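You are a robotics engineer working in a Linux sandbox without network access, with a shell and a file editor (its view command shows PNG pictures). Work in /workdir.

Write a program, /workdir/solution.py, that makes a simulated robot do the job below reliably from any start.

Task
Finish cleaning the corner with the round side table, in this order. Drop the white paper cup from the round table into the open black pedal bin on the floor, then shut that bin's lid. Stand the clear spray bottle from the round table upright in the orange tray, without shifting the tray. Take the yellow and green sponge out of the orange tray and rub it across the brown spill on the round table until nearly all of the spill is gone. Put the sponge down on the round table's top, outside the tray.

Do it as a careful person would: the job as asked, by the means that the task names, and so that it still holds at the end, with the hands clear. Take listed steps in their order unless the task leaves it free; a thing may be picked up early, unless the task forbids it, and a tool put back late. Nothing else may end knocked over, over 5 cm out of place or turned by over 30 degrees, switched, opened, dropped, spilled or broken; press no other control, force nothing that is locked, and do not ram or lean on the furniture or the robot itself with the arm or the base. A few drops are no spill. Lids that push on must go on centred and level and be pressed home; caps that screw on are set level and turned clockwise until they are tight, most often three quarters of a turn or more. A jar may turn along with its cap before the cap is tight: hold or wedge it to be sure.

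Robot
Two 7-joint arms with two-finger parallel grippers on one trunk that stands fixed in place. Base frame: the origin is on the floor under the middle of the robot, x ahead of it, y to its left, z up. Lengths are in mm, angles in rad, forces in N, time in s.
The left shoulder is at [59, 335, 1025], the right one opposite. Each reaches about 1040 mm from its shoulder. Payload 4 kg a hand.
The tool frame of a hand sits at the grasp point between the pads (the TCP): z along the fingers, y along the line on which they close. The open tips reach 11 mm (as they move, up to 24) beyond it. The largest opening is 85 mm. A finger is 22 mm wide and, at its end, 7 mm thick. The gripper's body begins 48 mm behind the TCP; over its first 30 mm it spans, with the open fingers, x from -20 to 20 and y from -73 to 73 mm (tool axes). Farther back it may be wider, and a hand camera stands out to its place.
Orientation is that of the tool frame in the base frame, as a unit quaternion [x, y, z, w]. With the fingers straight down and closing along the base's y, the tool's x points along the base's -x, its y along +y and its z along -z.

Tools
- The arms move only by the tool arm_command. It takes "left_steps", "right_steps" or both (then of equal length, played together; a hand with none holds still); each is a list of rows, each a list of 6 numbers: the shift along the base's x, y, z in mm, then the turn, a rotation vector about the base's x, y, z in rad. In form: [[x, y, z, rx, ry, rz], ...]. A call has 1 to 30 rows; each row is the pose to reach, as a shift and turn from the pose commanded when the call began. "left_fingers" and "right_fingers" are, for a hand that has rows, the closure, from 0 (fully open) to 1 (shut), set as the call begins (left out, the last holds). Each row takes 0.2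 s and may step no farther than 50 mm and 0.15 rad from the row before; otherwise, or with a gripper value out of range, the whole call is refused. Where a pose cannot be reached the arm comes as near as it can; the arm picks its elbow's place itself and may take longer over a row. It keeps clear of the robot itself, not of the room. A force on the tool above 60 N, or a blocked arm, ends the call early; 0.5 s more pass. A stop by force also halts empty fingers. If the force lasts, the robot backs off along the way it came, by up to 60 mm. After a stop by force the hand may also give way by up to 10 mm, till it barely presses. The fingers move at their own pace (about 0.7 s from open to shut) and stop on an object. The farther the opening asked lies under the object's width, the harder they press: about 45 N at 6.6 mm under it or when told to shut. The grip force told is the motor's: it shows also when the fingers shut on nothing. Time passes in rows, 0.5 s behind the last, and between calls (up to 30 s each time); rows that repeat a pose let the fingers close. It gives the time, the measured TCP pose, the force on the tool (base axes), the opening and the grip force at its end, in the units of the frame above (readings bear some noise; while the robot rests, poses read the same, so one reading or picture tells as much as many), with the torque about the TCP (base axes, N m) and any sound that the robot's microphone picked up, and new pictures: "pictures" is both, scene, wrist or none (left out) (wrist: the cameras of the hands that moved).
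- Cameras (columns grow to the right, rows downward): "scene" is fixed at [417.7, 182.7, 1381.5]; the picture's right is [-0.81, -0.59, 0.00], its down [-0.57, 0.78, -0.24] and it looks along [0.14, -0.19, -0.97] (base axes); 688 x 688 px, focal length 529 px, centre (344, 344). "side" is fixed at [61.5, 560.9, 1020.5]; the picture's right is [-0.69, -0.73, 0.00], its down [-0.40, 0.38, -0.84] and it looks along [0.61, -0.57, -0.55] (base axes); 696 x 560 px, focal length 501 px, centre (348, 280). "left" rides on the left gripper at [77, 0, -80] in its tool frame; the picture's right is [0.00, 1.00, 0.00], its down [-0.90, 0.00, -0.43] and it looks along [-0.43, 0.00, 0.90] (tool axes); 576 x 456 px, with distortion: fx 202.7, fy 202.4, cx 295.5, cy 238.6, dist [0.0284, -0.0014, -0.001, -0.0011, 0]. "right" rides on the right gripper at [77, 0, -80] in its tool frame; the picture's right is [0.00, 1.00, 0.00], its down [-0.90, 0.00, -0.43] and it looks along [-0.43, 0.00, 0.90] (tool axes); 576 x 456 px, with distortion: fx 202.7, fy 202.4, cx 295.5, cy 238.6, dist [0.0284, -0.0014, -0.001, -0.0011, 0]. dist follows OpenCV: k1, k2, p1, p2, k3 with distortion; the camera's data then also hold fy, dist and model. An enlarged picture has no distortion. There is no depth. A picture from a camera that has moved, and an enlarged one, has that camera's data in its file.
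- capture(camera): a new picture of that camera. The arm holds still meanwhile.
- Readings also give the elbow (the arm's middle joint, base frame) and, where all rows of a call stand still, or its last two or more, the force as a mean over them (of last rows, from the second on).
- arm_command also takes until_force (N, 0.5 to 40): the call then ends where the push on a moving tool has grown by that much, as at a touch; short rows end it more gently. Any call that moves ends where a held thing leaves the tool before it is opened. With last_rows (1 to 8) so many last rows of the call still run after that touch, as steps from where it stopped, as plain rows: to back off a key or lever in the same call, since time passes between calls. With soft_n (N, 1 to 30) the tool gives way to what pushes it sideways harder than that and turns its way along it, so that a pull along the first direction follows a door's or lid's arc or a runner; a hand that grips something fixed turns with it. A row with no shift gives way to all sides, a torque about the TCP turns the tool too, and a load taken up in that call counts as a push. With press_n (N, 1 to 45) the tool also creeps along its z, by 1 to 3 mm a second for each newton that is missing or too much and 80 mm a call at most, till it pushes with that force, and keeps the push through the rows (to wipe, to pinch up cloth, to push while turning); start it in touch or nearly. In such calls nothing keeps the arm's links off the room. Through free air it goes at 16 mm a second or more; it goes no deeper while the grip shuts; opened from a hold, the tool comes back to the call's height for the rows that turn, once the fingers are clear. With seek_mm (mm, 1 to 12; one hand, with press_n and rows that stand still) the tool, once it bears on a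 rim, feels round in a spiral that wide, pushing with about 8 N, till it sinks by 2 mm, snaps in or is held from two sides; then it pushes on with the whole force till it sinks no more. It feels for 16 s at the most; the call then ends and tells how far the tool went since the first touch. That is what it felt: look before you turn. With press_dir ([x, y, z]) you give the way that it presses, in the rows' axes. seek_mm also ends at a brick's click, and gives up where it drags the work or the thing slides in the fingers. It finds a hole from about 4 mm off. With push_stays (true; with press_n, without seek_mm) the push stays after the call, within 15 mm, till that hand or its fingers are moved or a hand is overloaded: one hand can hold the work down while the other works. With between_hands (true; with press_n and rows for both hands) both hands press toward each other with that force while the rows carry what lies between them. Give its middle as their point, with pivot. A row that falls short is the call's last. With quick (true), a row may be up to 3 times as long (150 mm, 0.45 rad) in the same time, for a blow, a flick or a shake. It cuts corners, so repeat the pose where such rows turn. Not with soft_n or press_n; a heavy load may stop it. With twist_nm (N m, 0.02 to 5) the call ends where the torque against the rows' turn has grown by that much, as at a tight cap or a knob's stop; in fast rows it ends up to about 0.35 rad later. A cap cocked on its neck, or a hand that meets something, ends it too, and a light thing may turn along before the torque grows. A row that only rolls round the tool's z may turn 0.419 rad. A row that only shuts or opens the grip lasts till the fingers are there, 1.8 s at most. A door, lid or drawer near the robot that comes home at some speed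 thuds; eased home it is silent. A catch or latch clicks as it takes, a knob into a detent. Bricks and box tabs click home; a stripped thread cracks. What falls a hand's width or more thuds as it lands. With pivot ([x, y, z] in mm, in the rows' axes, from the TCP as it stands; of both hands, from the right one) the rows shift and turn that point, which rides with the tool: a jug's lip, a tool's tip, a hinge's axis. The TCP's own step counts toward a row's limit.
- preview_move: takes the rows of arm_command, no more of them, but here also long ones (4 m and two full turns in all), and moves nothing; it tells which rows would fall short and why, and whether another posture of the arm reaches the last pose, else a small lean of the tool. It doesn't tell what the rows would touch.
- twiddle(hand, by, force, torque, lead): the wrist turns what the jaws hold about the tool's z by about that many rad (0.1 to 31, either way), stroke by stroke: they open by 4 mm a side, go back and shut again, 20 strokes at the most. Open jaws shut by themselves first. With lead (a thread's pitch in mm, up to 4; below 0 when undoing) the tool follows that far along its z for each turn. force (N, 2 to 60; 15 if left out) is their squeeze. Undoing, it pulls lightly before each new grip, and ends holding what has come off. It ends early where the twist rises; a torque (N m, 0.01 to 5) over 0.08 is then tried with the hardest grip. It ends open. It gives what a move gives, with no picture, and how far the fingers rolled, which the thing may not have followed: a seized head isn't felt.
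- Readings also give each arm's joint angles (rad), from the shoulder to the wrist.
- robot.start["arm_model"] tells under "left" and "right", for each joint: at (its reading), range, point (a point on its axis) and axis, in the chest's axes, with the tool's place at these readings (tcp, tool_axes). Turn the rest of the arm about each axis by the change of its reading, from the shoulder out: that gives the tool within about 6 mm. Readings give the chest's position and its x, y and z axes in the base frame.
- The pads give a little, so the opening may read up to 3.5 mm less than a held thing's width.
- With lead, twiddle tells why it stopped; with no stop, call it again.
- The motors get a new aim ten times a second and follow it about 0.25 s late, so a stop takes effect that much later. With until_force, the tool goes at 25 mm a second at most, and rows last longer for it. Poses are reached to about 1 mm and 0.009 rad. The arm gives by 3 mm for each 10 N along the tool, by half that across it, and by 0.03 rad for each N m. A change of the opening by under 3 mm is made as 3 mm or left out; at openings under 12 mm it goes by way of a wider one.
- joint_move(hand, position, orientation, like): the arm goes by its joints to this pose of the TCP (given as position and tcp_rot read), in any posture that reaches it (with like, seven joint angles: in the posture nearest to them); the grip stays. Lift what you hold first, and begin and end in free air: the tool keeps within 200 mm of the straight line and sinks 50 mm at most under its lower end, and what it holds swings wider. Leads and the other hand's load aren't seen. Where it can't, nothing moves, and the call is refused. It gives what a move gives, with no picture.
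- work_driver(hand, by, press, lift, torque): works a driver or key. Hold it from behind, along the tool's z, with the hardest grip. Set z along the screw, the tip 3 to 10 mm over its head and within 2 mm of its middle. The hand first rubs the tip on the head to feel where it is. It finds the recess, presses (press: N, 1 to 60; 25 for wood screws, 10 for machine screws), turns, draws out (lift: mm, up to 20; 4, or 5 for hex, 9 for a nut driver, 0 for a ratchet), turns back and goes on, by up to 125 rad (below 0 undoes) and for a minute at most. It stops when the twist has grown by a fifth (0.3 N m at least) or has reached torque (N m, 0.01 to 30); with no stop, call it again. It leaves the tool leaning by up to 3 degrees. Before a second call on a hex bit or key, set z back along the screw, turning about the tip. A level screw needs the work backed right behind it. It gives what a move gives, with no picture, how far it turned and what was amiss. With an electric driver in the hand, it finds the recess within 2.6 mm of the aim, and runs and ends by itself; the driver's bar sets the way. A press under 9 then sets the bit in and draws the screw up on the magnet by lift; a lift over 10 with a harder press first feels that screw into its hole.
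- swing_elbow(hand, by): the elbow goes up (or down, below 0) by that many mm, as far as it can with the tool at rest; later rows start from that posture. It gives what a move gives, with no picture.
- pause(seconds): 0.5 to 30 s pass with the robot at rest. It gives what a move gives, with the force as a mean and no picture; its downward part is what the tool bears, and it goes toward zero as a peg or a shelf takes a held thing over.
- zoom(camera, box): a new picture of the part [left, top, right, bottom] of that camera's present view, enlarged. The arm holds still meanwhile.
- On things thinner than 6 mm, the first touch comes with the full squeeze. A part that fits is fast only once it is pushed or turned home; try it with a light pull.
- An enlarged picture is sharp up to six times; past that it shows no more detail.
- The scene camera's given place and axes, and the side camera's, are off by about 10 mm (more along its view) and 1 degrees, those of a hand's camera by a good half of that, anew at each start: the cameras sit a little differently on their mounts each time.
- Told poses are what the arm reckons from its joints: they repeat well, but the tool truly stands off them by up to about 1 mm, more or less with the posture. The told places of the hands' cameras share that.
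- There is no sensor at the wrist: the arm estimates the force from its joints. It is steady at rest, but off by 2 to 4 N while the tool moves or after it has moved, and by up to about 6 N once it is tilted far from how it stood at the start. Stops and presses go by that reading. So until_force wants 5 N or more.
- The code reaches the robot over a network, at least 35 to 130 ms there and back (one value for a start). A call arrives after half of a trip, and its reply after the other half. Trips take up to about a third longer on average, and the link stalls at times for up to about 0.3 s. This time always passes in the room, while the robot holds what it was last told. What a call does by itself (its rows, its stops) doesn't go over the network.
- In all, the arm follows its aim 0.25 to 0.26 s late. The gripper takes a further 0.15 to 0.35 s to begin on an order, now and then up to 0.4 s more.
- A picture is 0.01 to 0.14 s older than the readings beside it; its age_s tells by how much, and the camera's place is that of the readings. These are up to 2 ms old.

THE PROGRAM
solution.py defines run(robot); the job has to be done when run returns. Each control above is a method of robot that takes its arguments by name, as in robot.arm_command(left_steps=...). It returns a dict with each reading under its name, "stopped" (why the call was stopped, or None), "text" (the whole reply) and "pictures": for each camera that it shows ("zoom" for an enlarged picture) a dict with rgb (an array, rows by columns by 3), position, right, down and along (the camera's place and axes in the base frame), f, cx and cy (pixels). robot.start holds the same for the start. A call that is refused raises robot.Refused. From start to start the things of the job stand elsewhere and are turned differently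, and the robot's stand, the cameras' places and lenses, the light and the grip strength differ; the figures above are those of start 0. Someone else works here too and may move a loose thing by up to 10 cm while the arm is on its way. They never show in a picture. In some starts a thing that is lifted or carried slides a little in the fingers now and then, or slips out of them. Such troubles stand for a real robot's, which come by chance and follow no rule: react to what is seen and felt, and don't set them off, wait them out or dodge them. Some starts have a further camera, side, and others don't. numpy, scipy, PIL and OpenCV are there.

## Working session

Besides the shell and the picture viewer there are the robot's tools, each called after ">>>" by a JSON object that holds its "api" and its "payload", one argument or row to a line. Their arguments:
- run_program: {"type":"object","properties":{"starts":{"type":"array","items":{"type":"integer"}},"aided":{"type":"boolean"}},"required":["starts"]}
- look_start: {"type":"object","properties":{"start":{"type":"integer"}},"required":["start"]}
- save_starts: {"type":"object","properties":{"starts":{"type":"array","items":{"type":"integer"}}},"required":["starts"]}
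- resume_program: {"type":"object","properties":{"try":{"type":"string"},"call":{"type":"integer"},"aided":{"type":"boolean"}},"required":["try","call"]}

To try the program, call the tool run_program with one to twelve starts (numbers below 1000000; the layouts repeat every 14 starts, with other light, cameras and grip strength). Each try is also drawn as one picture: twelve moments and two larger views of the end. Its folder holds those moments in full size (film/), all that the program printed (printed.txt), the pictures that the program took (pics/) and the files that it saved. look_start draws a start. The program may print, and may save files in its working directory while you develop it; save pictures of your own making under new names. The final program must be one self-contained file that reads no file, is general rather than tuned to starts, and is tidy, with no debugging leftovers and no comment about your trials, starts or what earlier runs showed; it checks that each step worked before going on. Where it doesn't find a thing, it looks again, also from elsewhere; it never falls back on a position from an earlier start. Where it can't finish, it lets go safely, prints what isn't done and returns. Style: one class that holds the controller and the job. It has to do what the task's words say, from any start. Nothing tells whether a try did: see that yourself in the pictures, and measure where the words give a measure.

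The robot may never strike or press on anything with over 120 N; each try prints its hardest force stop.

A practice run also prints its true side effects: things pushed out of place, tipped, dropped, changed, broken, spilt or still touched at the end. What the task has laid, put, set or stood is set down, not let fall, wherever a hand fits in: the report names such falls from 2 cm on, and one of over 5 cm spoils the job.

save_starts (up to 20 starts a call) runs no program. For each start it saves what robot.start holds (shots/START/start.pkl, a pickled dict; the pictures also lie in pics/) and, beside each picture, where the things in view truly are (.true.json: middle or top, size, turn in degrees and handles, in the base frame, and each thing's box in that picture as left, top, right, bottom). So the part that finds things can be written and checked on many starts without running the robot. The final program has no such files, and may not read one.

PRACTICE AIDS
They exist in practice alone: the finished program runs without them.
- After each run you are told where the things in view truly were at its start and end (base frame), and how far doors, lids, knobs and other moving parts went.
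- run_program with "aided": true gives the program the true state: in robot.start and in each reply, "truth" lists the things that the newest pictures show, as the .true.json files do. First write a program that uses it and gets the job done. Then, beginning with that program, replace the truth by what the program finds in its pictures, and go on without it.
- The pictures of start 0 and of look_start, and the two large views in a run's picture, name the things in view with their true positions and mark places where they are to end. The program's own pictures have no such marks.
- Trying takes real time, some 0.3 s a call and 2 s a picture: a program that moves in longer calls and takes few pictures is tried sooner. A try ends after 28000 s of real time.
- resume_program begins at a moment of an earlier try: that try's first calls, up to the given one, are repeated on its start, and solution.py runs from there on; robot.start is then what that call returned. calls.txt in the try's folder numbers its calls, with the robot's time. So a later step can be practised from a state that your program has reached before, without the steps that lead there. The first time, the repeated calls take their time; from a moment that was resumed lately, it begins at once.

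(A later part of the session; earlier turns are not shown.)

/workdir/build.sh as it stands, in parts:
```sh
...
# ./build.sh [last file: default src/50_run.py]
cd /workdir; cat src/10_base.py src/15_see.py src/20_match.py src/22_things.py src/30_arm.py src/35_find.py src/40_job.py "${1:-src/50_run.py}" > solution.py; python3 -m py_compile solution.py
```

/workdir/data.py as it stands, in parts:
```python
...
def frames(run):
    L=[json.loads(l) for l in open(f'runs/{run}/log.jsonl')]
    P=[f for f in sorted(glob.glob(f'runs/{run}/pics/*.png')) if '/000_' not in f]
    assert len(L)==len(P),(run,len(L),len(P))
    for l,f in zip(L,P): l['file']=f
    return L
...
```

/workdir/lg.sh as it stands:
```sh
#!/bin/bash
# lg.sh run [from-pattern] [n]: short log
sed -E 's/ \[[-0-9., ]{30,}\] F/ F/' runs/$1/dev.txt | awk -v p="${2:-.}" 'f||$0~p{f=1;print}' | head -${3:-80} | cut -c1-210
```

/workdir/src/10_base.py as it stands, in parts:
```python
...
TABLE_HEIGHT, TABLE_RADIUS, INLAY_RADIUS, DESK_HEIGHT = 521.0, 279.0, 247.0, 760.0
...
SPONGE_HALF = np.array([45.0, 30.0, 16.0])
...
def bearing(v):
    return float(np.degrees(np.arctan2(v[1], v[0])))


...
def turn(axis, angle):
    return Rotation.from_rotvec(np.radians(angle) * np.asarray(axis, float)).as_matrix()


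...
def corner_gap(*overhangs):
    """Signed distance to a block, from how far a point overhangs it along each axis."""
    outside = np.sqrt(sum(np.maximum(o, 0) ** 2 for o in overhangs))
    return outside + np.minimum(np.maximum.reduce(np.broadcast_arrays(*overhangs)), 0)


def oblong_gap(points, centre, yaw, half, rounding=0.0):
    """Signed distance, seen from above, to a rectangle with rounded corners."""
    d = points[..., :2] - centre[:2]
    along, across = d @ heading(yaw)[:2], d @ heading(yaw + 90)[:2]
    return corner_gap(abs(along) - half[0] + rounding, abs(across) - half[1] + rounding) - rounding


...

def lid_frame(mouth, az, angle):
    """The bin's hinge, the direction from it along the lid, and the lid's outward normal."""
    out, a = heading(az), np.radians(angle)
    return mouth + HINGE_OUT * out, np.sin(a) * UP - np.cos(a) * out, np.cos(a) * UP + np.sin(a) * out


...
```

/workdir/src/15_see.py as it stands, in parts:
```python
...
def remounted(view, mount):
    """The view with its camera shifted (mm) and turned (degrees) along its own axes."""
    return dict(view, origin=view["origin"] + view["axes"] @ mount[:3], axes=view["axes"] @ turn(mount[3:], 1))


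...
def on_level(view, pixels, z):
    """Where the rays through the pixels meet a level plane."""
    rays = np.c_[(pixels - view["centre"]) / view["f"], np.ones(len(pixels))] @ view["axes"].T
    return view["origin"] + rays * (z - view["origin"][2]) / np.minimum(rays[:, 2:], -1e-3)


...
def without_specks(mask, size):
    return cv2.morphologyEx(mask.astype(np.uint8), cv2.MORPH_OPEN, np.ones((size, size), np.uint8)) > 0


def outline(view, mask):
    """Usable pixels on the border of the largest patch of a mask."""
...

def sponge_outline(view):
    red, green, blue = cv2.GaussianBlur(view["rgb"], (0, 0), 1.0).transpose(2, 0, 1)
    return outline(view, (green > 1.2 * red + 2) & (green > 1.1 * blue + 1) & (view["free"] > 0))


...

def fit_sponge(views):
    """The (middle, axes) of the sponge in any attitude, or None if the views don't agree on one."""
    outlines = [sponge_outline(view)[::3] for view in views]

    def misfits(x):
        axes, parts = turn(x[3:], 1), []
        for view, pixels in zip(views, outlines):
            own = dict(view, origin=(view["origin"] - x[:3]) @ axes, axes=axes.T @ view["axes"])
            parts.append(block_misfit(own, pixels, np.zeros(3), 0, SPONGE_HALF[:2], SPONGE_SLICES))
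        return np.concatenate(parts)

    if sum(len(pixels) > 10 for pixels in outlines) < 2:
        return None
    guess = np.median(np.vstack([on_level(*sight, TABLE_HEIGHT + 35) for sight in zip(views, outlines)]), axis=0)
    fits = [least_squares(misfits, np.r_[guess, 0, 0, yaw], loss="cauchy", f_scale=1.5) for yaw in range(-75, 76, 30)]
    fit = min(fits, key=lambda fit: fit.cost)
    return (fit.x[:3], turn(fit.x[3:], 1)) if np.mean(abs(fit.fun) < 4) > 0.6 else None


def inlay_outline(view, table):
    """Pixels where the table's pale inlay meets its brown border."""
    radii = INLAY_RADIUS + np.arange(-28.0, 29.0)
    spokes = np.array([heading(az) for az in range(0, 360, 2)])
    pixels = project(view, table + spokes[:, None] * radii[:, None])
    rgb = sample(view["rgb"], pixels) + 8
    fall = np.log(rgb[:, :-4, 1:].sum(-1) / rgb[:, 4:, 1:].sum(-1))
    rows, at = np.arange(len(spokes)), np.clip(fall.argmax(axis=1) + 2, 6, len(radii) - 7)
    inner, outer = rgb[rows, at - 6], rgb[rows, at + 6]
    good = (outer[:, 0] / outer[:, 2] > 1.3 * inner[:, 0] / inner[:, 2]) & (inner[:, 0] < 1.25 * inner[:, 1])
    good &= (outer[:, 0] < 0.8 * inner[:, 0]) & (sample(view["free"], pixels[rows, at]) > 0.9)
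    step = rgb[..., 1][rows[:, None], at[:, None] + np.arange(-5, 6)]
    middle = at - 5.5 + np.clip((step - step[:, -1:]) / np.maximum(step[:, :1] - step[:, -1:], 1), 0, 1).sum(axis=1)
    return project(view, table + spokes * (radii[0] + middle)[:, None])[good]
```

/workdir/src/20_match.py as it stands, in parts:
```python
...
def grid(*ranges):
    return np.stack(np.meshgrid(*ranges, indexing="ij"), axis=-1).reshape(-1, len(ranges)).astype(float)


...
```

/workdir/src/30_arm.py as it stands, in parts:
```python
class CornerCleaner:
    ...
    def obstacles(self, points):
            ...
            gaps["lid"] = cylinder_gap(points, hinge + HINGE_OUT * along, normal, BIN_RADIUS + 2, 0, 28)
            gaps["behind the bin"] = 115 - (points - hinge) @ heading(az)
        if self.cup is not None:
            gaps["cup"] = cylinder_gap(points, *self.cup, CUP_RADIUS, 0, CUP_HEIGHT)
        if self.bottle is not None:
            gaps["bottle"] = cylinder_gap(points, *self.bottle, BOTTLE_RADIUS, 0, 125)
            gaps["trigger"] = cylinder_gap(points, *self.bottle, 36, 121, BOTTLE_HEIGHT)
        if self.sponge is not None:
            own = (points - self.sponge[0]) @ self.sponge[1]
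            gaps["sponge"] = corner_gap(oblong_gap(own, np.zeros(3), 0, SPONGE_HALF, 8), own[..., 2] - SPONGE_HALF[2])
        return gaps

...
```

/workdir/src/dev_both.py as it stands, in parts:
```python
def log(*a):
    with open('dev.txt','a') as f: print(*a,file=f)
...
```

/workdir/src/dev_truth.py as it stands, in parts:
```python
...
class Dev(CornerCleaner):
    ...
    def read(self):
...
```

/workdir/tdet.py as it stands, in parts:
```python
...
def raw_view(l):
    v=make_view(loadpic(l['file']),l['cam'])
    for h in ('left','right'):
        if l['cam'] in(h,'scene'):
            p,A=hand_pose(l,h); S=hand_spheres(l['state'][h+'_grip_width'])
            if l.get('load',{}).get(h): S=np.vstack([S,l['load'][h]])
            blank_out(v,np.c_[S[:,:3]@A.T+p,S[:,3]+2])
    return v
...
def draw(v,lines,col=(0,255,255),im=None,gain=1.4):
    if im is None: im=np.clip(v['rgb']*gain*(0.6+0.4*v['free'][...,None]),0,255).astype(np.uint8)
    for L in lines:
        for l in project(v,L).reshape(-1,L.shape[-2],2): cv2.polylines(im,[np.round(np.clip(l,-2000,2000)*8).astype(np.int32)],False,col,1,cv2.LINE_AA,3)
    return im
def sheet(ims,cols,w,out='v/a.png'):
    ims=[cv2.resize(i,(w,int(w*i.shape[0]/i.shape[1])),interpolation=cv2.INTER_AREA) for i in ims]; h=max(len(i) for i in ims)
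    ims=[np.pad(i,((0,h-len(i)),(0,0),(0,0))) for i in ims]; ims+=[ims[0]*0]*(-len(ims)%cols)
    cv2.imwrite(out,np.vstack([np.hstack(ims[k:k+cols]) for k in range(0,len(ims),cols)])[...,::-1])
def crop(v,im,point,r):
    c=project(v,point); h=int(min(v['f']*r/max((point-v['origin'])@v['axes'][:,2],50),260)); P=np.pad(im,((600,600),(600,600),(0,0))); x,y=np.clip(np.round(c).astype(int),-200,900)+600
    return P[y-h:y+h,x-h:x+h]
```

>>> {"api": "run_program", "payload": {
  "starts": [106,111,113,107,108,109,110,112]
}}

```text
start 106: the program ran to its end; ended at 302 s after 191 calls; force stops 0; side effects: sponge was dropped, not set down; sponge was let fall 10 cm into its place; picture: runs/030_start106/film.png
truly, at the start (base frame, mm): used paper cup middle [619.0, -90.0, 556.0], turned -32.0 degrees; inner pail middle [571.0, 260.0, 173.0], turned -42.0 degrees; floor bin lid middle [688.0, 390.0, 427.0], turned to 98.0 degrees (shut 0.0, open 98.0); spray bottle middle [707.0, -297.0, 593.0], turned -45.0 degrees; orange tray top [835.0, 0.0, 524.0], turned -57.0 degrees; sponge middle [802.0, 50.0, 540.0]; round side table top [710.0, -185.0, 521.0], turned -45.0 degrees; spray head middle [701.0, -291.0, 618.0], turned -45.0 degrees; plastic tray middle [835.0, 0.0, 543.0], turned -57.0 degrees
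truly, at the end (base frame, mm): used paper cup middle [601.0, 250.0, 88.0], turned 3.0 degrees; inner pail middle [571.0, 260.0, 173.0], turned -42.0 degrees; floor bin lid middle [585.0, 275.0, 331.0], turned to -0.0 degrees (shut 0.0, open 98.0); spray bottle middle [832.0, -85.0, 596.0], turned -21.0 degrees; orange tray top [835.0, 0.0, 524.0], turned -57.0 degrees; sponge middle [703.0, -175.0, 537.0]; round side table top [710.0, -185.0, 521.0], turned -45.0 degrees
truly, parts that move: floor bin lid turns from 0 (shut) to 98 (open) degrees: 98 at the start, -0 to 98 on the way, -0 at the end; clear spray bottle trigger turns from 0 (shut) to 20 (open) degrees: -0 at the start, -0 to -0 on the way, -0 at the end; floor bin pail handle turns from 0 (shut) to 180 (open) degrees: -0 at the start, -0 to -0 on the way, -0 at the end; floor bin pedal turns from 0 (shut) to 10 (open) degrees: -0 at the start, -0 to -0 on the way, -0 at the end
The corner is clean.

start 111: the program ran to its end; ended at 494 s after 338 calls; force stops 0; side effects: sponge was let fall 4 cm into its place; picture: runs/030_start111/film.png
truly, at the start (base frame, mm): used paper cup middle [618.0, -61.0, 556.0], turned -130.0 degrees; inner pail middle [571.0, 260.0, 173.0], turned -42.0 degrees; floor bin lid middle [688.0, 390.0, 427.0], turned to 98.0 degrees (shut 0.0, open 98.0); spray bottle middle [707.0, -297.0, 593.0], turned -45.0 degrees; orange tray top [835.0, 0.0, 524.0], turned -57.0 degrees; sponge middle [802.0, 50.0, 540.0]; round side table top [710.0, -185.0, 521.0], turned -45.0 degrees; clear spray bottle trigger middle [689.0, -278.0, 672.0], turned to -0.0 degrees (shut 0.0, open 20.0); spray head middle [701.0, -291.0, 618.0], turned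 -45.0 degrees; plastic tray middle [835.0, 0.0, 543.0], turned -57.0 degrees; round side table middle [848.0, -132.0, 261.0], turned -45.0 degrees
truly, at the end (base frame, mm): used paper cup middle [610.0, 243.0, 88.0], turned -104.0 degrees; inner pail middle [571.0, 260.0, 173.0], turned -42.0 degrees; floor bin lid middle [584.0, 275.0, 331.0], turned to -0.0 degrees (shut 0.0, open 98.0); spray bottle middle [910.0, -32.0, 596.0], turned -20.0 degrees; orange tray top [835.0, 0.0, 524.0], turned -57.0 degrees; sponge middle [843.0, -44.0, 567.0]; round side table top [710.0, -185.0, 521.0], turned -45.0 degrees
truly, parts that move: floor bin lid turns from 0 (shut) to 98 (open) degrees: 98 at the start, -0 to 98 on the way, -0 at the end; clear spray bottle trigger turns from 0 (shut) to 20 (open) degrees: -0 at the start, -0 to -0 on the way, -0 at the end; floor bin pail handle turns from 0 (shut) to 180 (open) degrees: -0 at the start, -0 to -0 on the way, -0 at the end; floor bin pedal turns from 0 (shut) to 10 (open) degrees: -0 at the start, -0 to -0 on the way, -0 at the end
Not done: wiping up the spill; putting the sponge down on the table; leaving the bottle upright in the tray and the tray where it stood

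start 113: the program ran to its end; ended at 326 s after 218 calls; force stops 0; side effects: none; picture: runs/030_start113/film.png
truly, at the start (base frame, mm): used paper cup middle [586.0, -142.0, 556.0], turned -16.0 degrees; inner pail middle [536.0, 225.0, 173.0], turned -42.0 degrees; floor bin lid middle [653.0, 355.0, 427.0], turned to 98.0 degrees (shut 0.0, open 98.0); spray bottle middle [672.0, -332.0, 593.0], turned -45.0 degrees; orange tray top [800.0, -36.0, 524.0], turned -57.0 degrees; sponge middle [767.0, 14.0, 540.0]; round side table top [675.0, -221.0, 521.0], turned -45.0 degrees; clear spray bottle trigger middle [653.0, -314.0, 672.0], turned to -0.0 degrees (shut 0.0, open 20.0); spray head middle [666.0, -326.0, 618.0], turned -45.0 degrees; plastic tray middle [800.0, -36.0, 543.0], turned -57.0 degrees; round side table middle [812.0, -168.0, 261.0], turned -45.0 degrees
truly, at the end (base frame, mm): used paper cup middle [577.0, 214.0, 88.0], turned 19.0 degrees; inner pail middle [536.0, 225.0, 173.0], turned -42.0 degrees; floor bin lid middle [549.0, 240.0, 331.0], turned to -0.0 degrees (shut 0.0, open 98.0); spray bottle middle [799.0, -120.0, 596.0], turned -21.0 degrees; orange tray top [802.0, -35.0, 524.0], turned -57.0 degrees; sponge middle [670.0, -214.0, 537.0]; round side table top [675.0, -221.0, 521.0], turned -45.0 degrees
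truly, parts that move: floor bin lid turns from 0 (shut) to 98 (open) degrees: 98 at the start, -0 to 98 on the way, -0 at the end; clear spray bottle trigger turns from 0 (shut) to 20 (open) degrees: -0 at the start, -0 to -0 on the way, -0 at the end; floor bin pail handle turns from 0 (shut) to 180 (open) degrees: -0 at the start, -0 to -0 on the way, -0 at the end; floor bin pedal turns from 0 (shut) to 10 (open) degrees: -0 at the start, -0 to -0 on the way, -0 at the end
The corner is clean.

start 107: the program ran to its end; ended at 318 s after 215 calls; force stops 0; side effects: none; picture: runs/030_start107/film.png
truly, at the start (base frame, mm): used paper cup middle [571.0, -165.0, 556.0], turned 141.0 degrees; inner pail middle [536.0, 225.0, 173.0], turned -42.0 degrees; floor bin lid middle [653.0, 355.0, 427.0], turned to 98.0 degrees (shut 0.0, open 98.0); spray bottle middle [672.0, -332.0, 593.0], turned -45.0 degrees; orange tray top [800.0, -36.0, 524.0], turned -57.0 degrees; sponge middle [767.0, 14.0, 540.0]; round side table top [675.0, -220.0, 521.0], turned -45.0 degrees; clear spray bottle trigger middle [653.0, -313.0, 672.0], turned to -0.0 degrees (shut 0.0, open 20.0); spray head middle [666.0, -326.0, 618.0], turned -45.0 degrees
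truly, at the end (base frame, mm): used paper cup middle [579.0, 221.0, 88.0], turned -178.0 degrees; inner pail middle [536.0, 225.0, 173.0], turned -42.0 degrees; floor bin lid middle [549.0, 240.0, 331.0], turned to -0.0 degrees (shut 0.0, open 98.0); spray bottle middle [880.0, -69.0, 596.0], turned -27.0 degrees; orange tray top [801.0, -35.0, 524.0], turned -57.0 degrees; sponge middle [669.0, -214.0, 537.0]; round side table top [675.0, -220.0, 521.0], turned -45.0 degrees
truly, parts that move: floor bin lid turns from 0 (shut) to 98 (open) degrees: 98 at the start, -0 to 98 on the way, -0 at the end; clear spray bottle trigger turns from 0 (shut) to 20 (open) degrees: -0 at the start, -0 to -0 on the way, -0 at the end; floor bin pail handle turns from 0 (shut) to 180 (open) degrees: -0 at the start, -0 to -0 on the way, -0 at the end; floor bin pedal turns from 0 (shut) to 10 (open) degrees: -0 at the start, -0 to -0 on the way, -0 at the end
The corner is clean.

start 108: the program ran to its end; ended at 348 s after 224 calls; force stops 0; side effects: none; picture: runs/030_start108/film.png
truly, at the start (base frame, mm): used paper cup middle [550.0, -114.0, 556.0], turned -143.0 degrees; inner pail middle [501.0, 260.0, 173.0], turned -42.0 degrees; floor bin lid middle [617.0, 390.0, 427.0], turned to 98.0 degrees (shut 0.0, open 98.0); spray bottle middle [637.0, -297.0, 593.0], turned -45.0 degrees; orange tray top [764.0, 0.0, 524.0], turned -57.0 degrees; sponge middle [732.0, 50.0, 540.0]; round side table top [639.0, -185.0, 521.0], turned -45.0 degrees; clear spray bottle trigger middle [618.0, -278.0, 672.0], turned to -0.0 degrees (shut 0.0, open 20.0); spray head middle [630.0, -291.0, 618.0], turned -45.0 degrees; plastic tray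 middle [764.0, 0.0, 543.0], turned -57.0 degrees; round side table middle [777.0, -132.0, 261.0], turned -45.0 degrees
truly, at the end (base frame, mm): used paper cup middle [523.0, 251.0, 88.0], turned -105.0 degrees; inner pail middle [501.0, 260.0, 173.0], turned -42.0 degrees; floor bin lid middle [514.0, 275.0, 331.0], turned to -0.0 degrees (shut 0.0, open 98.0); spray bottle middle [843.0, -36.0, 596.0], turned -19.0 degrees; orange tray top [765.0, 0.0, 524.0], turned -57.0 degrees; sponge middle [631.0, -182.0, 537.0]; round side table top [639.0, -185.0, 521.0], turned -45.0 degrees
truly, parts that move: floor bin lid turns from 0 (shut) to 98 (open) degrees: 98 at the start, -0 to 98 on the way, -0 at the end; clear spray bottle trigger turns from 0 (shut) to 20 (open) degrees: -0 at the start, -0 to -0 on the way, -0 at the end; floor bin pail handle turns from 0 (shut) to 180 (open) degrees: -0 at the start, -0 to -0 on the way, -0 at the end; floor bin pedal turns from 0 (shut) to 10 (open) degrees: -0 at the start, -0 to -0 on the way, -0 at the end
The corner is clean.

start 109: the program ran to its end; ended at 332 s after 214 calls; force stops 0; side effects: none; picture: runs/030_start109/film.png
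truly, at the start (base frame, mm): used paper cup middle [547.0, -155.0, 556.0], turned 61.0 degrees; inner pail middle [501.0, 190.0, 173.0], turned -42.0 degrees; floor bin lid middle [617.0, 320.0, 427.0], turned to 98.0 degrees (shut 0.0, open 98.0); spray bottle middle [637.0, -367.0, 593.0], turned -45.0 degrees; orange tray top [764.0, -71.0, 524.0], turned -57.0 degrees; sponge middle [732.0, -21.0, 540.0]; round side table top [639.0, -256.0, 521.0], turned -45.0 degrees; clear spray bottle trigger middle [618.0, -349.0, 672.0], turned to -0.0 degrees (shut 0.0, open 20.0); spray head middle [631.0, -361.0, 618.0], turned -45.0 degrees; plastic tray middle [764.0, -71.0, 543.0], turned -57.0 degrees
truly, at the end (base frame, mm): used paper cup middle [541.0, 181.0, 88.0], turned 76.0 degrees; inner pail middle [501.0, 190.0, 173.0], turned -42.0 degrees; floor bin lid middle [514.0, 204.0, 331.0], turned to -0.0 degrees (shut 0.0, open 98.0); spray bottle middle [845.0, -103.0, 596.0], turned -26.0 degrees; orange tray top [767.0, -69.0, 524.0], turned -56.0 degrees; sponge middle [633.0, -248.0, 537.0]; round side table top [639.0, -256.0, 521.0], turned -45.0 degrees
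truly, parts that move: floor bin lid turns from 0 (shut) to 98 (open) degrees: 98 at the start, -0 to 98 on the way, -0 at the end; clear spray bottle trigger turns from 0 (shut) to 20 (open) degrees: -0 at the start, -0 to -0 on the way, -0 at the end; floor bin pail handle turns from 0 (shut) to 180 (open) degrees: -0 at the start, -0 to -0 on the way, -0 at the end; floor bin pedal turns from 0 (shut) to 10 (open) degrees: -0 at the start, -0 to -0 on the way, -0 at the end
The corner is clean.

start 110: the program ran to its end; ended at 319 s after 228 calls; force stops 0; side effects: none; picture: runs/030_start110/film.png
truly, at the start (base frame, mm): used paper cup middle [586.0, -189.0, 556.0], turned 71.0 degrees; inner pail middle [536.0, 154.0, 173.0], turned -42.0 degrees; floor bin lid middle [653.0, 284.0, 427.0], turned to 98.0 degrees (shut 0.0, open 98.0); spray bottle middle [672.0, -403.0, 593.0], turned -45.0 degrees; orange tray top [800.0, -106.0, 524.0], turned -57.0 degrees; sponge middle [767.0, -56.0, 540.0]; round side table top [675.0, -291.0, 521.0], turned -45.0 degrees; clear spray bottle trigger middle [653.0, -384.0, 672.0], turned to -0.0 degrees (shut 0.0, open 20.0); spray head middle [666.0, -397.0, 618.0], turned -45.0 degrees; plastic tray middle [800.0, -106.0, 543.0], turned -57.0 degrees
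truly, at the end (base frame, mm): used paper cup middle [569.0, 133.0, 88.0], turned 102.0 degrees; inner pail middle [536.0, 154.0, 173.0], turned -42.0 degrees; floor bin lid middle [549.0, 169.0, 331.0], turned to -0.0 degrees (shut 0.0, open 98.0); spray bottle middle [796.0, -192.0, 596.0], turned -33.0 degrees; orange tray top [800.0, -106.0, 524.0], turned -57.0 degrees; sponge middle [671.0, -283.0, 537.0]; round side table top [675.0, -291.0, 521.0], turned -45.0 degrees
truly, parts that move: floor bin lid turns from 0 (shut) to 98 (open) degrees: 98 at the start, -0 to 98 on the way, -0 at the end; clear spray bottle trigger turns from 0 (shut) to 20 (open) degrees: -0 at the start, -0 to -0 on the way, -0 at the end; floor bin pail handle turns from 0 (shut) to 180 (open) degrees: -0 at the start, -0 to -0 on the way, -0 at the end; floor bin pedal turns from 0 (shut) to 10 (open) degrees: -0 at the start, -0 to -0 on the way, -0 at the end
The corner is clean.

start 112: the program ran to its end; ended at 498 s after 340 calls; force stops 0; side effects: sponge was let fall 5 cm into its place; picture: runs/030_start112/film.png
truly, at the start (base frame, mm): used paper cup middle [580.0, -124.0, 556.0], turned -56.0 degrees; inner pail middle [536.0, 225.0, 173.0], turned -42.0 degrees; floor bin lid middle [653.0, 355.0, 427.0], turned to 98.0 degrees (shut 0.0, open 98.0); spray bottle middle [672.0, -332.0, 593.0], turned -45.0 degrees; orange tray top [800.0, -36.0, 524.0], turned -57.0 degrees; sponge middle [767.0, 14.0, 540.0]; round side table top [675.0, -220.0, 521.0], turned -45.0 degrees; clear spray bottle trigger middle [653.0, -313.0, 672.0], turned to -0.0 degrees (shut 0.0, open 20.0); spray head middle [666.0, -326.0, 618.0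], turned -45.0 degrees
truly, at the end (base frame, mm): used paper cup middle [580.0, 212.0, 88.0], turned -48.0 degrees; inner pail middle [536.0, 225.0, 173.0], turned -42.0 degrees; floor bin lid middle [549.0, 240.0, 331.0], turned to -0.0 degrees (shut 0.0, open 98.0); spray bottle middle [798.0, -122.0, 596.0], turned -29.0 degrees; orange tray top [800.0, -36.0, 524.0], turned -57.0 degrees; sponge middle [750.0, -63.0, 571.0]; round side table top [675.0, -220.0, 521.0], turned -45.0 degrees
truly, parts that move: floor bin lid turns from 0 (shut) to 98 (open) degrees: 98 at the start, -0 to 98 on the way, -0 at the end; clear spray bottle trigger turns from 0 (shut) to 20 (open) degrees: -0 at the start, -0 to -0 on the way, -0 at the end; floor bin pail handle turns from 0 (shut) to 180 (open) degrees: -0 at the start, -0 to -0 on the way, -0 at the end; floor bin pedal turns from 0 (shut) to 10 (open) degrees: -0 at the start, -0 to -0 on the way, -0 at the end
Not done: wiping up the spill; putting the sponge down on the table; leaving the bottle upright in the tray and the tray where it stood
```

```bash
cd /workdir && ./lg.sh 030_start106 INJECT 50; echo; ./lg.sh 030_start111 INJECT 200 | grep -v "^[lr] " | head -30; echo; ./lg.sh 030_start112 INJECT 200 | grep -v "^[lr] " | head -20;  for s in 113 107 108 109 110; do echo $s; grep fallen_sponge runs/030_start$s/dev.txt | head -3; done
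```

```text
INJECT rub 0.65
r 208.8 15 command/travel/travel [ 699 -169  667] F [-3.7, -0.3, 1.5] w 42.5 5.2 
r 210.2 1 command/travel/travel [ 700 -169  667] F [-3.3, 0.0, 1.9] w 72.5 0.0 
r 211.4 1 command/travel/travel [ 700 -169  667] F [-3.3, -0.1, 2.0] w 42.5 0.1 
TRAVEL FAILED right [ 735. -222.  566.] None
STEP wipe_the_spill False
   find_spill None True [1970, 1900]
r 214.7 1 command/grip/grip [ 700 -169  667] F [-3.3, -0.1, 2.0] w 85.2 0.1 
r 216.4 5 command/back_off/let_go [ 683 -181  756] F [-2.8, -0.5, 3.2] w 85.2 0.1 
r 219.8 12 command/travel/travel [ 370 -400  840] F [-0.6, -0.6, 0.7] w 85.2 0.1 
l 223.2 12 command/travel/travel [677 116 830] F [1.0, -0.8, 1.2] w 85.2 0.0 
l 226.4 8 command/travel/travel [ 549 -100  831] F [1.8, -0.1, -0.5] w 85.2 0.1 
l 231.2 16 command/travel/travel [370 399 840] F [0.4, 0.1, 0.0] w 85.2 0.0 
r 233.7 8 command/travel/travel [ 616 -322  830] F [-2.4, -1.2, 2.5] w 85.2 0.2 
r 236.5 8 command/travel/travel [552 -77 833] F [-1.5, -0.3, 1.0] w 85.2 0.0 
r 239.5 11 command/travel/travel [ 369 -400  839] F [-0.5, 1.3, 1.0] w 85.2 0.0 
   find_fallen_sponge None True [[714.6, -154.9, 537.0], [34, [0.0, 0.0, 1.0]]]
r 244.2 13 command/travel/travel [ 688 -174  683] F [-3.2, -1.7, 1.7] w 85.2 0.0 
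   find_sponge right True [[716.3, -156.0, 537.0], [35, [0.0, 0.0, 1.0]]]
r 248.3 5 command/close_in/take_sponge [ 700 -167  624] F [-2.4, -0.2, 0.9] w 85.2 0.0 
   find_sponge right True [[716.9, -155.6, 537.0], [35, [0.0, 0.0, 1.0]]]
r 250.6 3 command/close_in/take_sponge [ 707 -162  588] F [-2.8, -0.8, 2.2] w 85.2 0.0 
   find_sponge right True [[717.6, -155.8, 537.0], [35, [0.0, 0.0, 1.0]]]
r 252.8 3 command/close_in/take_sponge [ 715 -158  554] F [-2.4, -1.0, 3.1] w 85.2 0.1 
   find_sponge right True [[717.9, -155.3, 537.0], [35, [0.0, 0.0, 1.0]]]
r 254.5 1 command/grip/grip [ 715 -158  556] F [-3.1, -1.1, 3.9] w 54.5 4.5 
r 255.3 1 command/pick_up/take_sponge [ 714 -159  560] F [-1.8, -0.7, 1.4] w 54.0 3.2 
r 256.5 1 command/grip/grip [ 715 -159  561] F [-2.6, -0.2, 3.0] w 42.8 6.0 
r 257.4 1 command/pick_up/take_sponge [ 714 -158  566] F [-2.8, -1.4, 1.9] w 42.5 4.9 
r 259.7 5 command/travel/travel [ 740 -219  566] F [-2.3, -0.4, 2.3] w 42.5 4.7 
r 261.1 3 command/lower/rub [ 741 -219  560] F [-2.0, -1.0, 4.6] w 42.8 5.9 ['stopped in row 3 (right hand): the force on the tool changed by as much as was asked; the commanded pose now l']
r 265.7 20 command/rub/wipe_the_spill [ 739 -214  554] F [-5.3, 3.1, 7.8] w 42.8 7.4 
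r 266.8 2 command/rub/wipe_the_spill [ 740 -219  567] F [-2.9, -0.4, 1.5] w 42.5 5.1 
r 269.2 8 command/travel/travel [ 667 -249  568] F [-2.0, -0.2, 2.3] w 42.5 5.2 
r 270.6 3 command/lower/rub [ 668 -248  559] F [-3.1, -0.7, 4.9] w 42.8 5.8 ['stopped in row 3 (right hand): the force on the tool changed by as much as was asked; the commanded pose now l']
r 274.8 18 command/rub/wipe_the_spill [ 668 -244  555] F [-4.0, 3.5, 8.2] w 42.8 6.5 
r 275.8 2 command/rub/wipe_the_spill [ 667 -249  567] F [-3.7, -0.5, 1.2] w 42.5 4.8 
r 278.0 7 command/travel/travel [ 753 -204  567] F [-3.8, -0.9, 1.2] w 42.5 4.8 
r 279.3 3 command/lower/rub [ 754 -204  560] F [-2.7, -0.7, 3.3] w 42.8 5.8 ['stopped in row 3 (right hand): the force on the tool changed by as much as was asked; the commanded pose now l']
r 282.7 14 command/rub/wipe_the_spill [ 753 -199  555] F [-5.5, 4.0, 7.3] w 42.8 7.8 
r 283.7 2 command/rub/wipe_the_spill [ 752 -204  567] F [-2.3, -0.2, 1.2] w 42.5 5.1 
r 287.3 13 command/travel/travel [ 539 -217  652] F [-3.1, -0.4, 2.6] w 42.5 5.2 
   find_spill right True [0, 1900]
STEP wipe_the_spill True
r 292.9 10 command/travel/travel [ 703 -176  566] F [-3.6, -0.1, 1.2] w 42.5 5.3 
r 294.4 3 command/lower/set_sponge_down [ 704 -175  559] F [-3.0, -1.0, 4.1] w 42.8 6.1 ['stopped in row 3 (right hand): the force on the tool changed by as much as was asked; the commanded pose now l']
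r 295.8 1 command/grip/grip [ 702 -175  558] F [-4.4, -0.8, 1.4] w 85.2 0.1 
r 297.5 5 command/back_off/let_go [ 682 -179  647] F [-3.2, -0.6, 1.5] w 85.2 0.1 
   find_sponge right True [[704.8, -174.9, 537.0], [9, [0.0, 0.0, 1.0]]]
r 301.3 13 command/travel/travel [ 370 -400  840] F [-0.3, -0.4, 0.1] w 85.2 0.1 

INJECT rub 0.45
TRAVEL FAILED right [ 735. -225.  566.] None
STEP wipe_the_spill False
   find_spill None True [1923, 1949]
   find_fallen_sponge None False None
STEP wipe_the_spill False
   find_spill None True [1911, 1949]
   find_fallen_sponge None False None
STEP wipe_the_spill False
   find_spill None True [1915, 1949]
   find_fallen_sponge None False None
STEP wipe_the_spill False
   find_spill None True [1911, 1949]
   find_fallen_sponge None False None
STEP wipe_the_spill False
   find_spill None True [1915, 1949]
   find_fallen_sponge None False None
STEP wipe_the_spill False
   find_fallen_sponge None False None
STEP put_the_sponge_down False
   find_fallen_sponge None False None
STEP put_the_sponge_down False
   find_fallen_sponge None False None
STEP put_the_sponge_down False
   find_fallen_sponge None False None
STEP put_the_sponge_down False
   find_fallen_sponge None False None
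STEP put_the_sponge_down False
   find_fallen_sponge None False None
STEP put_the_sponge_down False

INJECT rub 0.36
TRAVEL FAILED right [ 704. -256.  567.] None
STEP wipe_the_spill False
   find_spill None True [1888, 1891]
   find_fallen_sponge None False None
STEP wipe_the_spill False
   find_spill None True [1900, 1891]
   find_fallen_sponge None False None
STEP wipe_the_spill False
   find_spill None True [1902, 1891]
   find_fallen_sponge None False None
STEP wipe_the_spill False
   find_spill None True [1899, 1891]
   find_fallen_sponge None False None
STEP wipe_the_spill False
   find_spill None True [1895, 1891]
   find_fallen_sponge None False None
STEP wipe_the_spill False
   find_fallen_sponge None False None
STEP put_the_sponge_down False
113
   find_fallen_sponge None True [[684.7, -124.9, 560.7], [37, [-0.53, -0.39, 0.75]]]
   find_fallen_sponge right True [[684.9, -125.2, 560.7], [37, [-0.52, -0.39, 0.76]]]
   find_fallen_sponge right True [[684.9, -125.5, 561.4], [37, [-0.53, -0.38, 0.76]]]
107
   find_fallen_sponge None True [[714.4, -168.7, 562.6], [12, [-0.51, -0.41, 0.76]]]
   find_fallen_sponge right True [[714.3, -168.6, 563.0], [12, [-0.51, -0.41, 0.76]]]
   find_fallen_sponge right True [[714.2, -168.5, 563.3], [12, [-0.51, -0.41, 0.76]]]
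108
   find_fallen_sponge None True [[648.7, -101.1, 560.6], [-2, [-0.46, -0.35, 0.81]]]
   find_fallen_sponge right True [[648.7, -101.2, 560.5], [-2, [-0.46, -0.35, 0.82]]]
   find_fallen_sponge right True [[648.9, -101.3, 560.6], [-3, [-0.45, -0.35, 0.82]]]
109
   find_fallen_sponge None True [[686.1, -203.1, 565.0], [11, [-0.54, -0.46, 0.71]]]
   find_fallen_sponge right True [[685.8, -203.1, 564.9], [10, [-0.53, -0.46, 0.71]]]
   find_fallen_sponge right True [[685.6, -203.1, 565.1], [10, [-0.52, -0.46, 0.72]]]
110
   find_fallen_sponge None True [[679.1, -223.6, 537.0], [34, [0.0, 0.0, 1.0]]]
```

```bash
cd /workdir && for s in 111 112; do ls runs/030_start$s/pics | grep png | sed -n 42,52p | tr '\n' ' '; echo; done; cat > t41.py <<'EOF'
from tdet import *
import json,glob,sys
def fr(run):
    L=[json.loads(l) for l in open(f'runs/{run}/log.jsonl')]
    P=[f for f in sorted(glob.glob(f'runs/{run}/pics/*.png')) if '/000_' not in f]
    if len(P)>len(L):
        k=[i for i,f in enumerate(P) if f.endswith('scene.png') and ('right' in P[i-1] or 'left' in P[i-1]) and i>30][0]
        P=P[:k-1]+P[k+1:]
    assert len(L)==len(P)
    for l,f in zip(L,P): l['file']=f
    return L
def vw(l): return remounted(raw_view(l),np.array(l['mounts'][l['cam']]))
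def round_views(run):
    F=fr(run); k=[i for i,l in enumerate(F) if 'find_fallen_sponge' in l['who'] or 'views_round' in l['who'] and 'survey' not in l['who']][0]
    return [vw(l) for l in F[k:k+5]]
def wire(c,A):
    return np.array([c+np.array([[45,30,h],[45,-30,h],[-45,-30,h],[-45,30,h],[45,30,h]])@A.T for h in(16,8,-16)])
if __name__=='__main__':
    ims=[]
    for run,c in (('030_start111',[843,-44,567]),('030_start112',[750,-63,571])):
        for v in round_views(run):
            im=draw(v,[])
            for p in sponge_outline(v): cv2.circle(im,tuple(np.round(p).astype(int)),0,(0,255,255))
            ims.append(crop(v,im,np.array(c,float),110))
    sheet(ims,5,300)
EOF
python3 t41.py
```

```text
149_scene.png 151_zoom.png 156_zoom.png 160_left.png 163_left.png 168_right.png 172_right.png 175_zoom.png 176_zoom.png 179_left.png 182_left.png 
151_scene.png 153_zoom.png 158_zoom.png 162_left.png 165_left.png 170_right.png 174_right.png 178_zoom.png 179_zoom.png 182_left.png 185_left.png 
```

View /workdir/v/a.png

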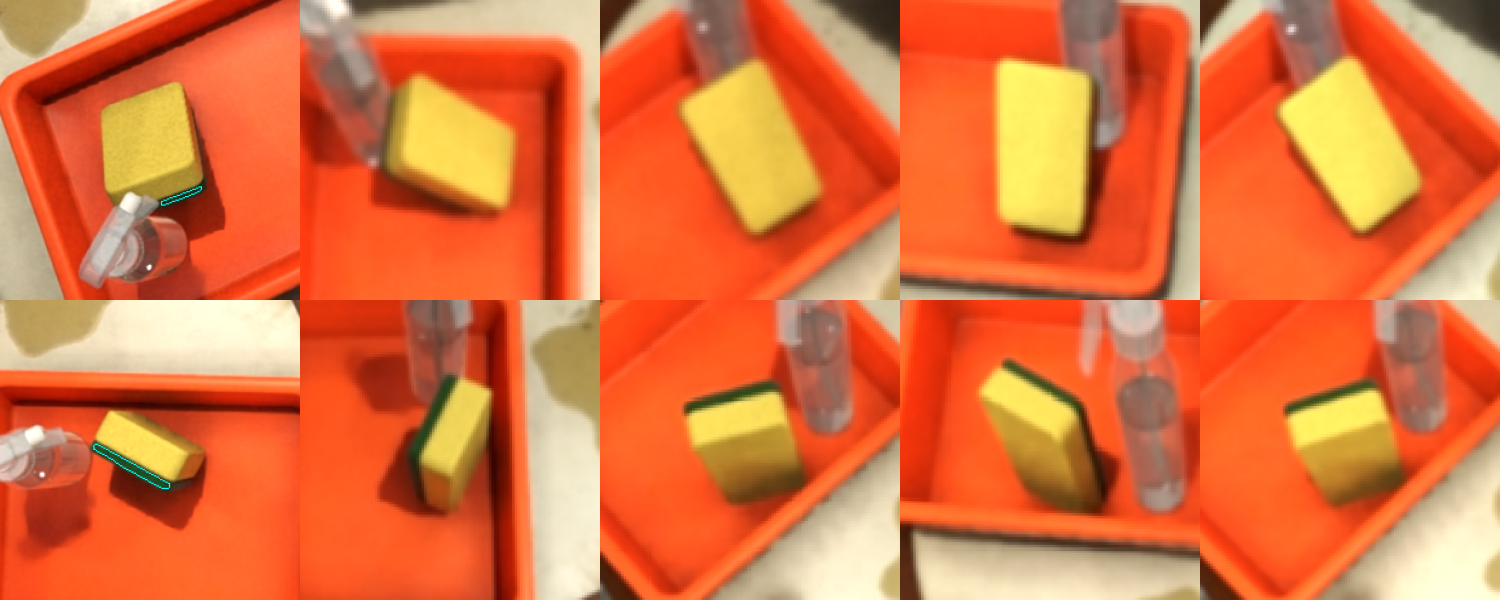

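```bash
cd /workdir && cat > t42.py <<'EOF'
from t41 import *
# colour statistics: spill vs yellow sponge
import glob
for run in [d.split('/')[1] for d in sorted(glob.glob('runs/027_*')+glob.glob('runs/022_*')+glob.glob('runs/021_*'))]:
    F=frames(run); out=[]
    for l in F[1:6]:
        v=vw(l); r,g,b=cv2.GaussianBlur(v['rgb'],(0,0),1.0).transpose(2,0,1)
        row=[]
        for k in (1.8,2.0,2.2):
            m=without_specks((g>0.68*r)&(g>k*b+4)&(v['free']>0),3)
            n,lab,st,_=cv2.connectedComponentsWithStats(m.astype(np.uint8)); row.append(int(st[1:,4].max()) if n>1 else 0)
        out.append('/'.join(map(str,row)))
    print(run,*out)
EOF
python3 t42.py
```

```text
021_start123 31/0/0 29/0/0 0/0/0 129/0/0 157/129/15
021_start124 562/0/0 251/0/0 123/0/0 204/137/18 211/181/163
021_start125 4110/0/0 1621/0/0 1237/0/0 945/157/106 1787/146/118
021_start126 401/38/0 182/74/0 0/0/0 161/77/0 178/148/129
021_start127 8069/264/0 2636/160/0 1842/61/0 1973/68/19 2103/162/132
021_start129 5256/0/0 1906/0/0 755/0/0 474/86/9 177/133/33
021_start130 9/0/0 0/0/0 27/0/0 170/61/0 181/159/132
021_start131 45/25/0 61/0/0 200/0/0 178/106/18 87/0/0
021_start132 18/0/0 12/0/0 0/0/0 150/22/0 150/76/18
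021_start142 1140/0/0 710/0/0 1332/0/0 728/91/0 182/153/48
021_start156 0/0/0 0/0/0 0/0/0 146/9/0 158/135/0
021_start170 6617/215/0 2070/68/0 1409/33/0 1177/166/81 1605/151/125
022_start133 43/0/0 41/0/0 128/0/0 214/118/0 165/139/0
022_start134 0/0/0 0/0/0 0/0/0 66/0/0 140/109/0
022_start135 779/0/0 515/0/0 9/0/0 47/0/0 147/91/12
022_start136 3434/55/0 1941/39/0 15/0/0 142/9/0 169/137/84
022_start137 0/0/0 0/0/0 0/0/0 149/9/0 148/117/0
022_start138 4735/20/0 1467/0/0 106/0/0 171/51/0 181/148/121
022_start139 0/0/0 0/0/0 0/0/0 128/19/0 156/131/9
022_start140 137/0/0 71/0/0 973/0/0 218/14/0 165/136/62
022_start141 0/0/0 0/0/0 0/0/0 153/37/0 163/82/0
022_start143 2723/0/0 1576/0/0 1292/21/0 914/165/90 202/169/148
022_start184 74/0/0 12/0/0 219/0/0 223/175/31 208/171/37
022_start198 0/0/0 398/24/0 109/0/0 9/0/0 161/24/0
027_start144 3521/0/0 68/0/0 149/14/0 170/144/71 177/119/9
027_start145 23/0/0 0/0/0 155/93/0 200/175/139 184/134/0
027_start146 1010/0/0 220/0/0 163/19/0 185/154/125 191/133/0
027_start147 2378/0/0 1904/814/0 2017/199/56 175/143/50 354/88/18
027_start148 0/0/0 0/0/0 161/21/0 170/138/0 161/40/0
027_start149 4347/28/0 1605/0/0 1657/19/0 1568/155/126 1629/155/44
027_start150 2746/327/46 41/0/0 121/33/0 160/124/81 221/65/0
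027_start151 12812/3953/0 1664/12/0 1615/144/70 1604/175/146 1682/153/23
027_start152 6797/167/0 1577/0/0 1334/112/0 1529/122/75 1692/83/34
027_start153 96/14/0 55/0/0 181/77/9 183/151/9 164/21/0
027_start154 498/0/0 1492/78/0 1098/93/24 173/142/118 233/72/0
027_start212 9/0/0 0/0/0 174/78/0 158/139/32 155/70/9
```

```bash
cd /workdir && cat > t43.py <<'EOF'
from t41 import *
ims=[]
for run,c in (('030_start111',[843,-44,567]),('030_start112',[750,-63,571]),('030_start113',[685,-125,560]),('030_start108',[649,-101,560]),('030_start106',[716,-156,537])):
    for v in round_views(run):
        r,g,b=cv2.GaussianBlur(v['rgb'],(0,0),0.7).transpose(2,0,1)
        q=np.where(g>0.62*r,(g+2)/(b+2),0)
        im=cv2.applyColorMap(np.clip((q-1)/2.5*255,0,255).astype(np.uint8),cv2.COLORMAP_JET)[...,::-1].copy()
        ims.append(crop(v,im,np.array(c,float),110))
sheet(ims,5,220)
EOF
python3 t43.py
```

```text
(no output)
```

View /workdir/v/a.png

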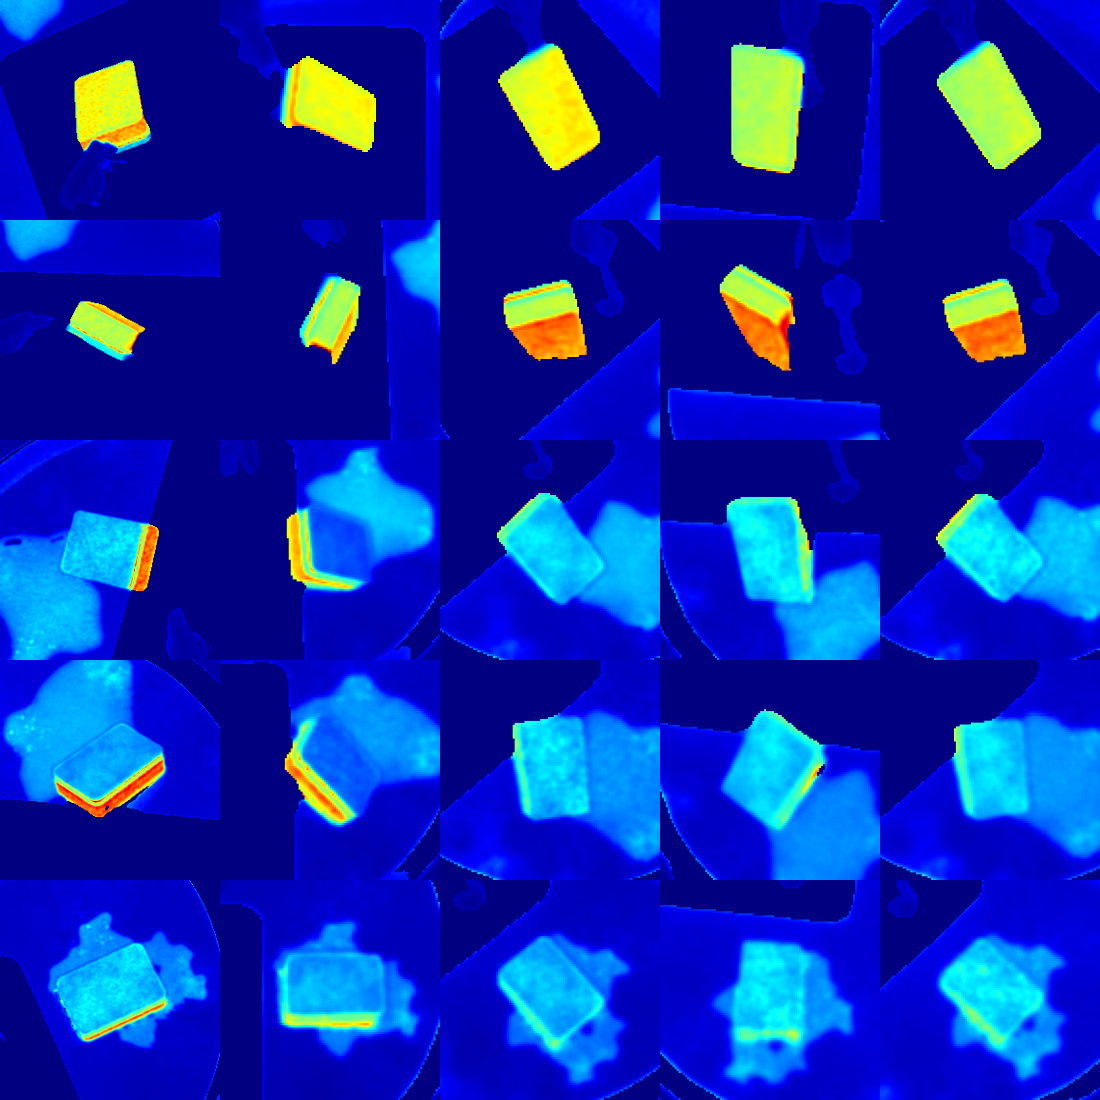

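```bash
cd /workdir && python3 - <<'EOF'
def sub(f,a,b,n=1):
    s=open(f).read(); assert s.count(a)==n,(f,a,s.count(a)); open(f,'w').write(s.replace(a,b))
sub('src/10_base.py','''def lid_frame(mouth''','''def sponge_gap(points, centre, axes):
    return corner_gap(*np.moveaxis(abs((points - centre) @ axes) - SPONGE_HALF + 5, -1, 0)) - 5


def lid_frame(mouth''')
sub('src/30_arm.py','''            own = (points - self.sponge[0]) @ self.sponge[1]
            gaps["sponge"] = corner_gap(oblong_gap(own, np.zeros(3), 0, SPONGE_HALF, 8), own[..., 2] - SPONGE_HALF[2])
''','''            gaps["sponge"] = sponge_gap(points, *self.sponge)
''')
f='src/15_see.py'
sub(f,'''def sponge_outline(view):
    red, green, blue = cv2.GaussianBlur(view["rgb"], (0, 0), 1.0).transpose(2, 0, 1)
    return outline(view, (green > 1.2 * red + 2) & (green > 1.1 * blue + 1) & (view["free"] > 0))
''','''def sponge_outline(view, whole=False):
    """The outline of the green pad alone, or of the pad and the yellow foam."""
    red, green, blue = cv2.GaussianBlur(view["rgb"], (0, 0), 1.0).transpose(2, 0, 1)
    mask = (green > 1.2 * red + 2) & (green > 1.1 * blue + 1)
    if whole:
        mask |= (green > 0.62 * red) & (green > 2.1 * blue + 2)
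        mask = ~without_specks(~mask, 5)
    return outline(view, mask & (view["free"] > 0))
''')
s=open(f).read(); a=s.index('def fit_sponge'); b=s.index('def inlay_outline')
s=s[:a]+'''def fit_sponge(views):
    """The (middle, axes) of the sponge in any attitude, or None if the views don't agree on one."""
    sights = [on_level(view, sponge_outline(view, True)[::5], TABLE_HEIGHT + 35) for view in views]
    if sum(len(points) > 8 for points in sights) < 2:
        return None
    points = np.vstack(sights)
    rays = np.vstack([points - view["origin"] for points, view in zip(sights, views)])
    rays /= np.linalg.norm(rays, axis=1, keepdims=True)

    def misfits(x):
        nearest = ((x[:3] - points) * rays).sum(axis=1)
        along = points + (nearest + np.arange(-54, 55, 3)[:, None])[..., None] * rays
        return sponge_gap(along, x[:3], turn(x[3:], 1)).min(axis=0)

    attitudes = Rotation.from_euler("ZYX", grid(range(0, 180, 45), (-55, 0, 55), (0, 80)), degrees=True)
    fits = [least_squares(misfits, np.r_[np.median(points, axis=0), spin], loss="cauchy", f_scale=2, max_nfev=30)
            for spin in attitudes.as_rotvec(degrees=True)]
    fit = min(fits, key=lambda fit: fit.cost)
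    axes = turn(fit.x[3:], 1)
    return (fit.x[:3], axes if axes[2, 2] > 0 else axes * [1, -1, -1]) if np.mean(abs(fit.fun) < 4) > 0.6 else None


'''+s[b:]
open(f,'w').write(s)
EOF
cat > t44.py <<'EOF'
from t41 import *
ims=[]
for run in ['030_start%d'%s for s in (111,112,113,107,108,109,106,110)]:
    V=round_views(run); t=time.time(); r=fit_sponge(V)
    print(run,r and (r[0].round(),r[1][:,2].round(2),round(bearing(r[1][:,1]))),round(time.time()-t,1))
    if r is None: continue
    for v in V[:5:2]:
        im=draw(v,[wire(*r)[::2]])
        for p in sponge_outline(v,True): cv2.circle(im,tuple(np.round(p).astype(int)),0,(255,0,255))
        ims.append(crop(v,im,r[0],90))
sheet(ims,6,230)
EOF
python3 t44.py
```

```text
030_start111 (array([839., -45., 572.]), array([-0.63, -0.35,  0.7 ]), 119) 1.2
030_start112 (array([750., -64., 577.]), array([1.  , 0.07, 0.04]), -86) 1.5
030_start113 (array([ 685., -125.,  561.]), array([-0.54, -0.27,  0.8 ]), 124) 1.2
030_start107 (array([ 714., -169.,  562.]), array([-0.5 , -0.29,  0.81]), 107) 1.1
030_start108 (array([ 649., -102.,  559.]), array([-0.46, -0.2 ,  0.86]), 95) 1.2
030_start109 (array([ 687., -204.,  563.]), array([-0.56, -0.32,  0.76]), 108) 1.2
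030_start106 (array([ 714., -155.,  539.]), array([-0.02, -0.07,  1.  ]), 126) 1.2
030_start110 (array([767., -57., 540.]), array([0.09, 0.04, 1.  ]), 45) 1.2
```

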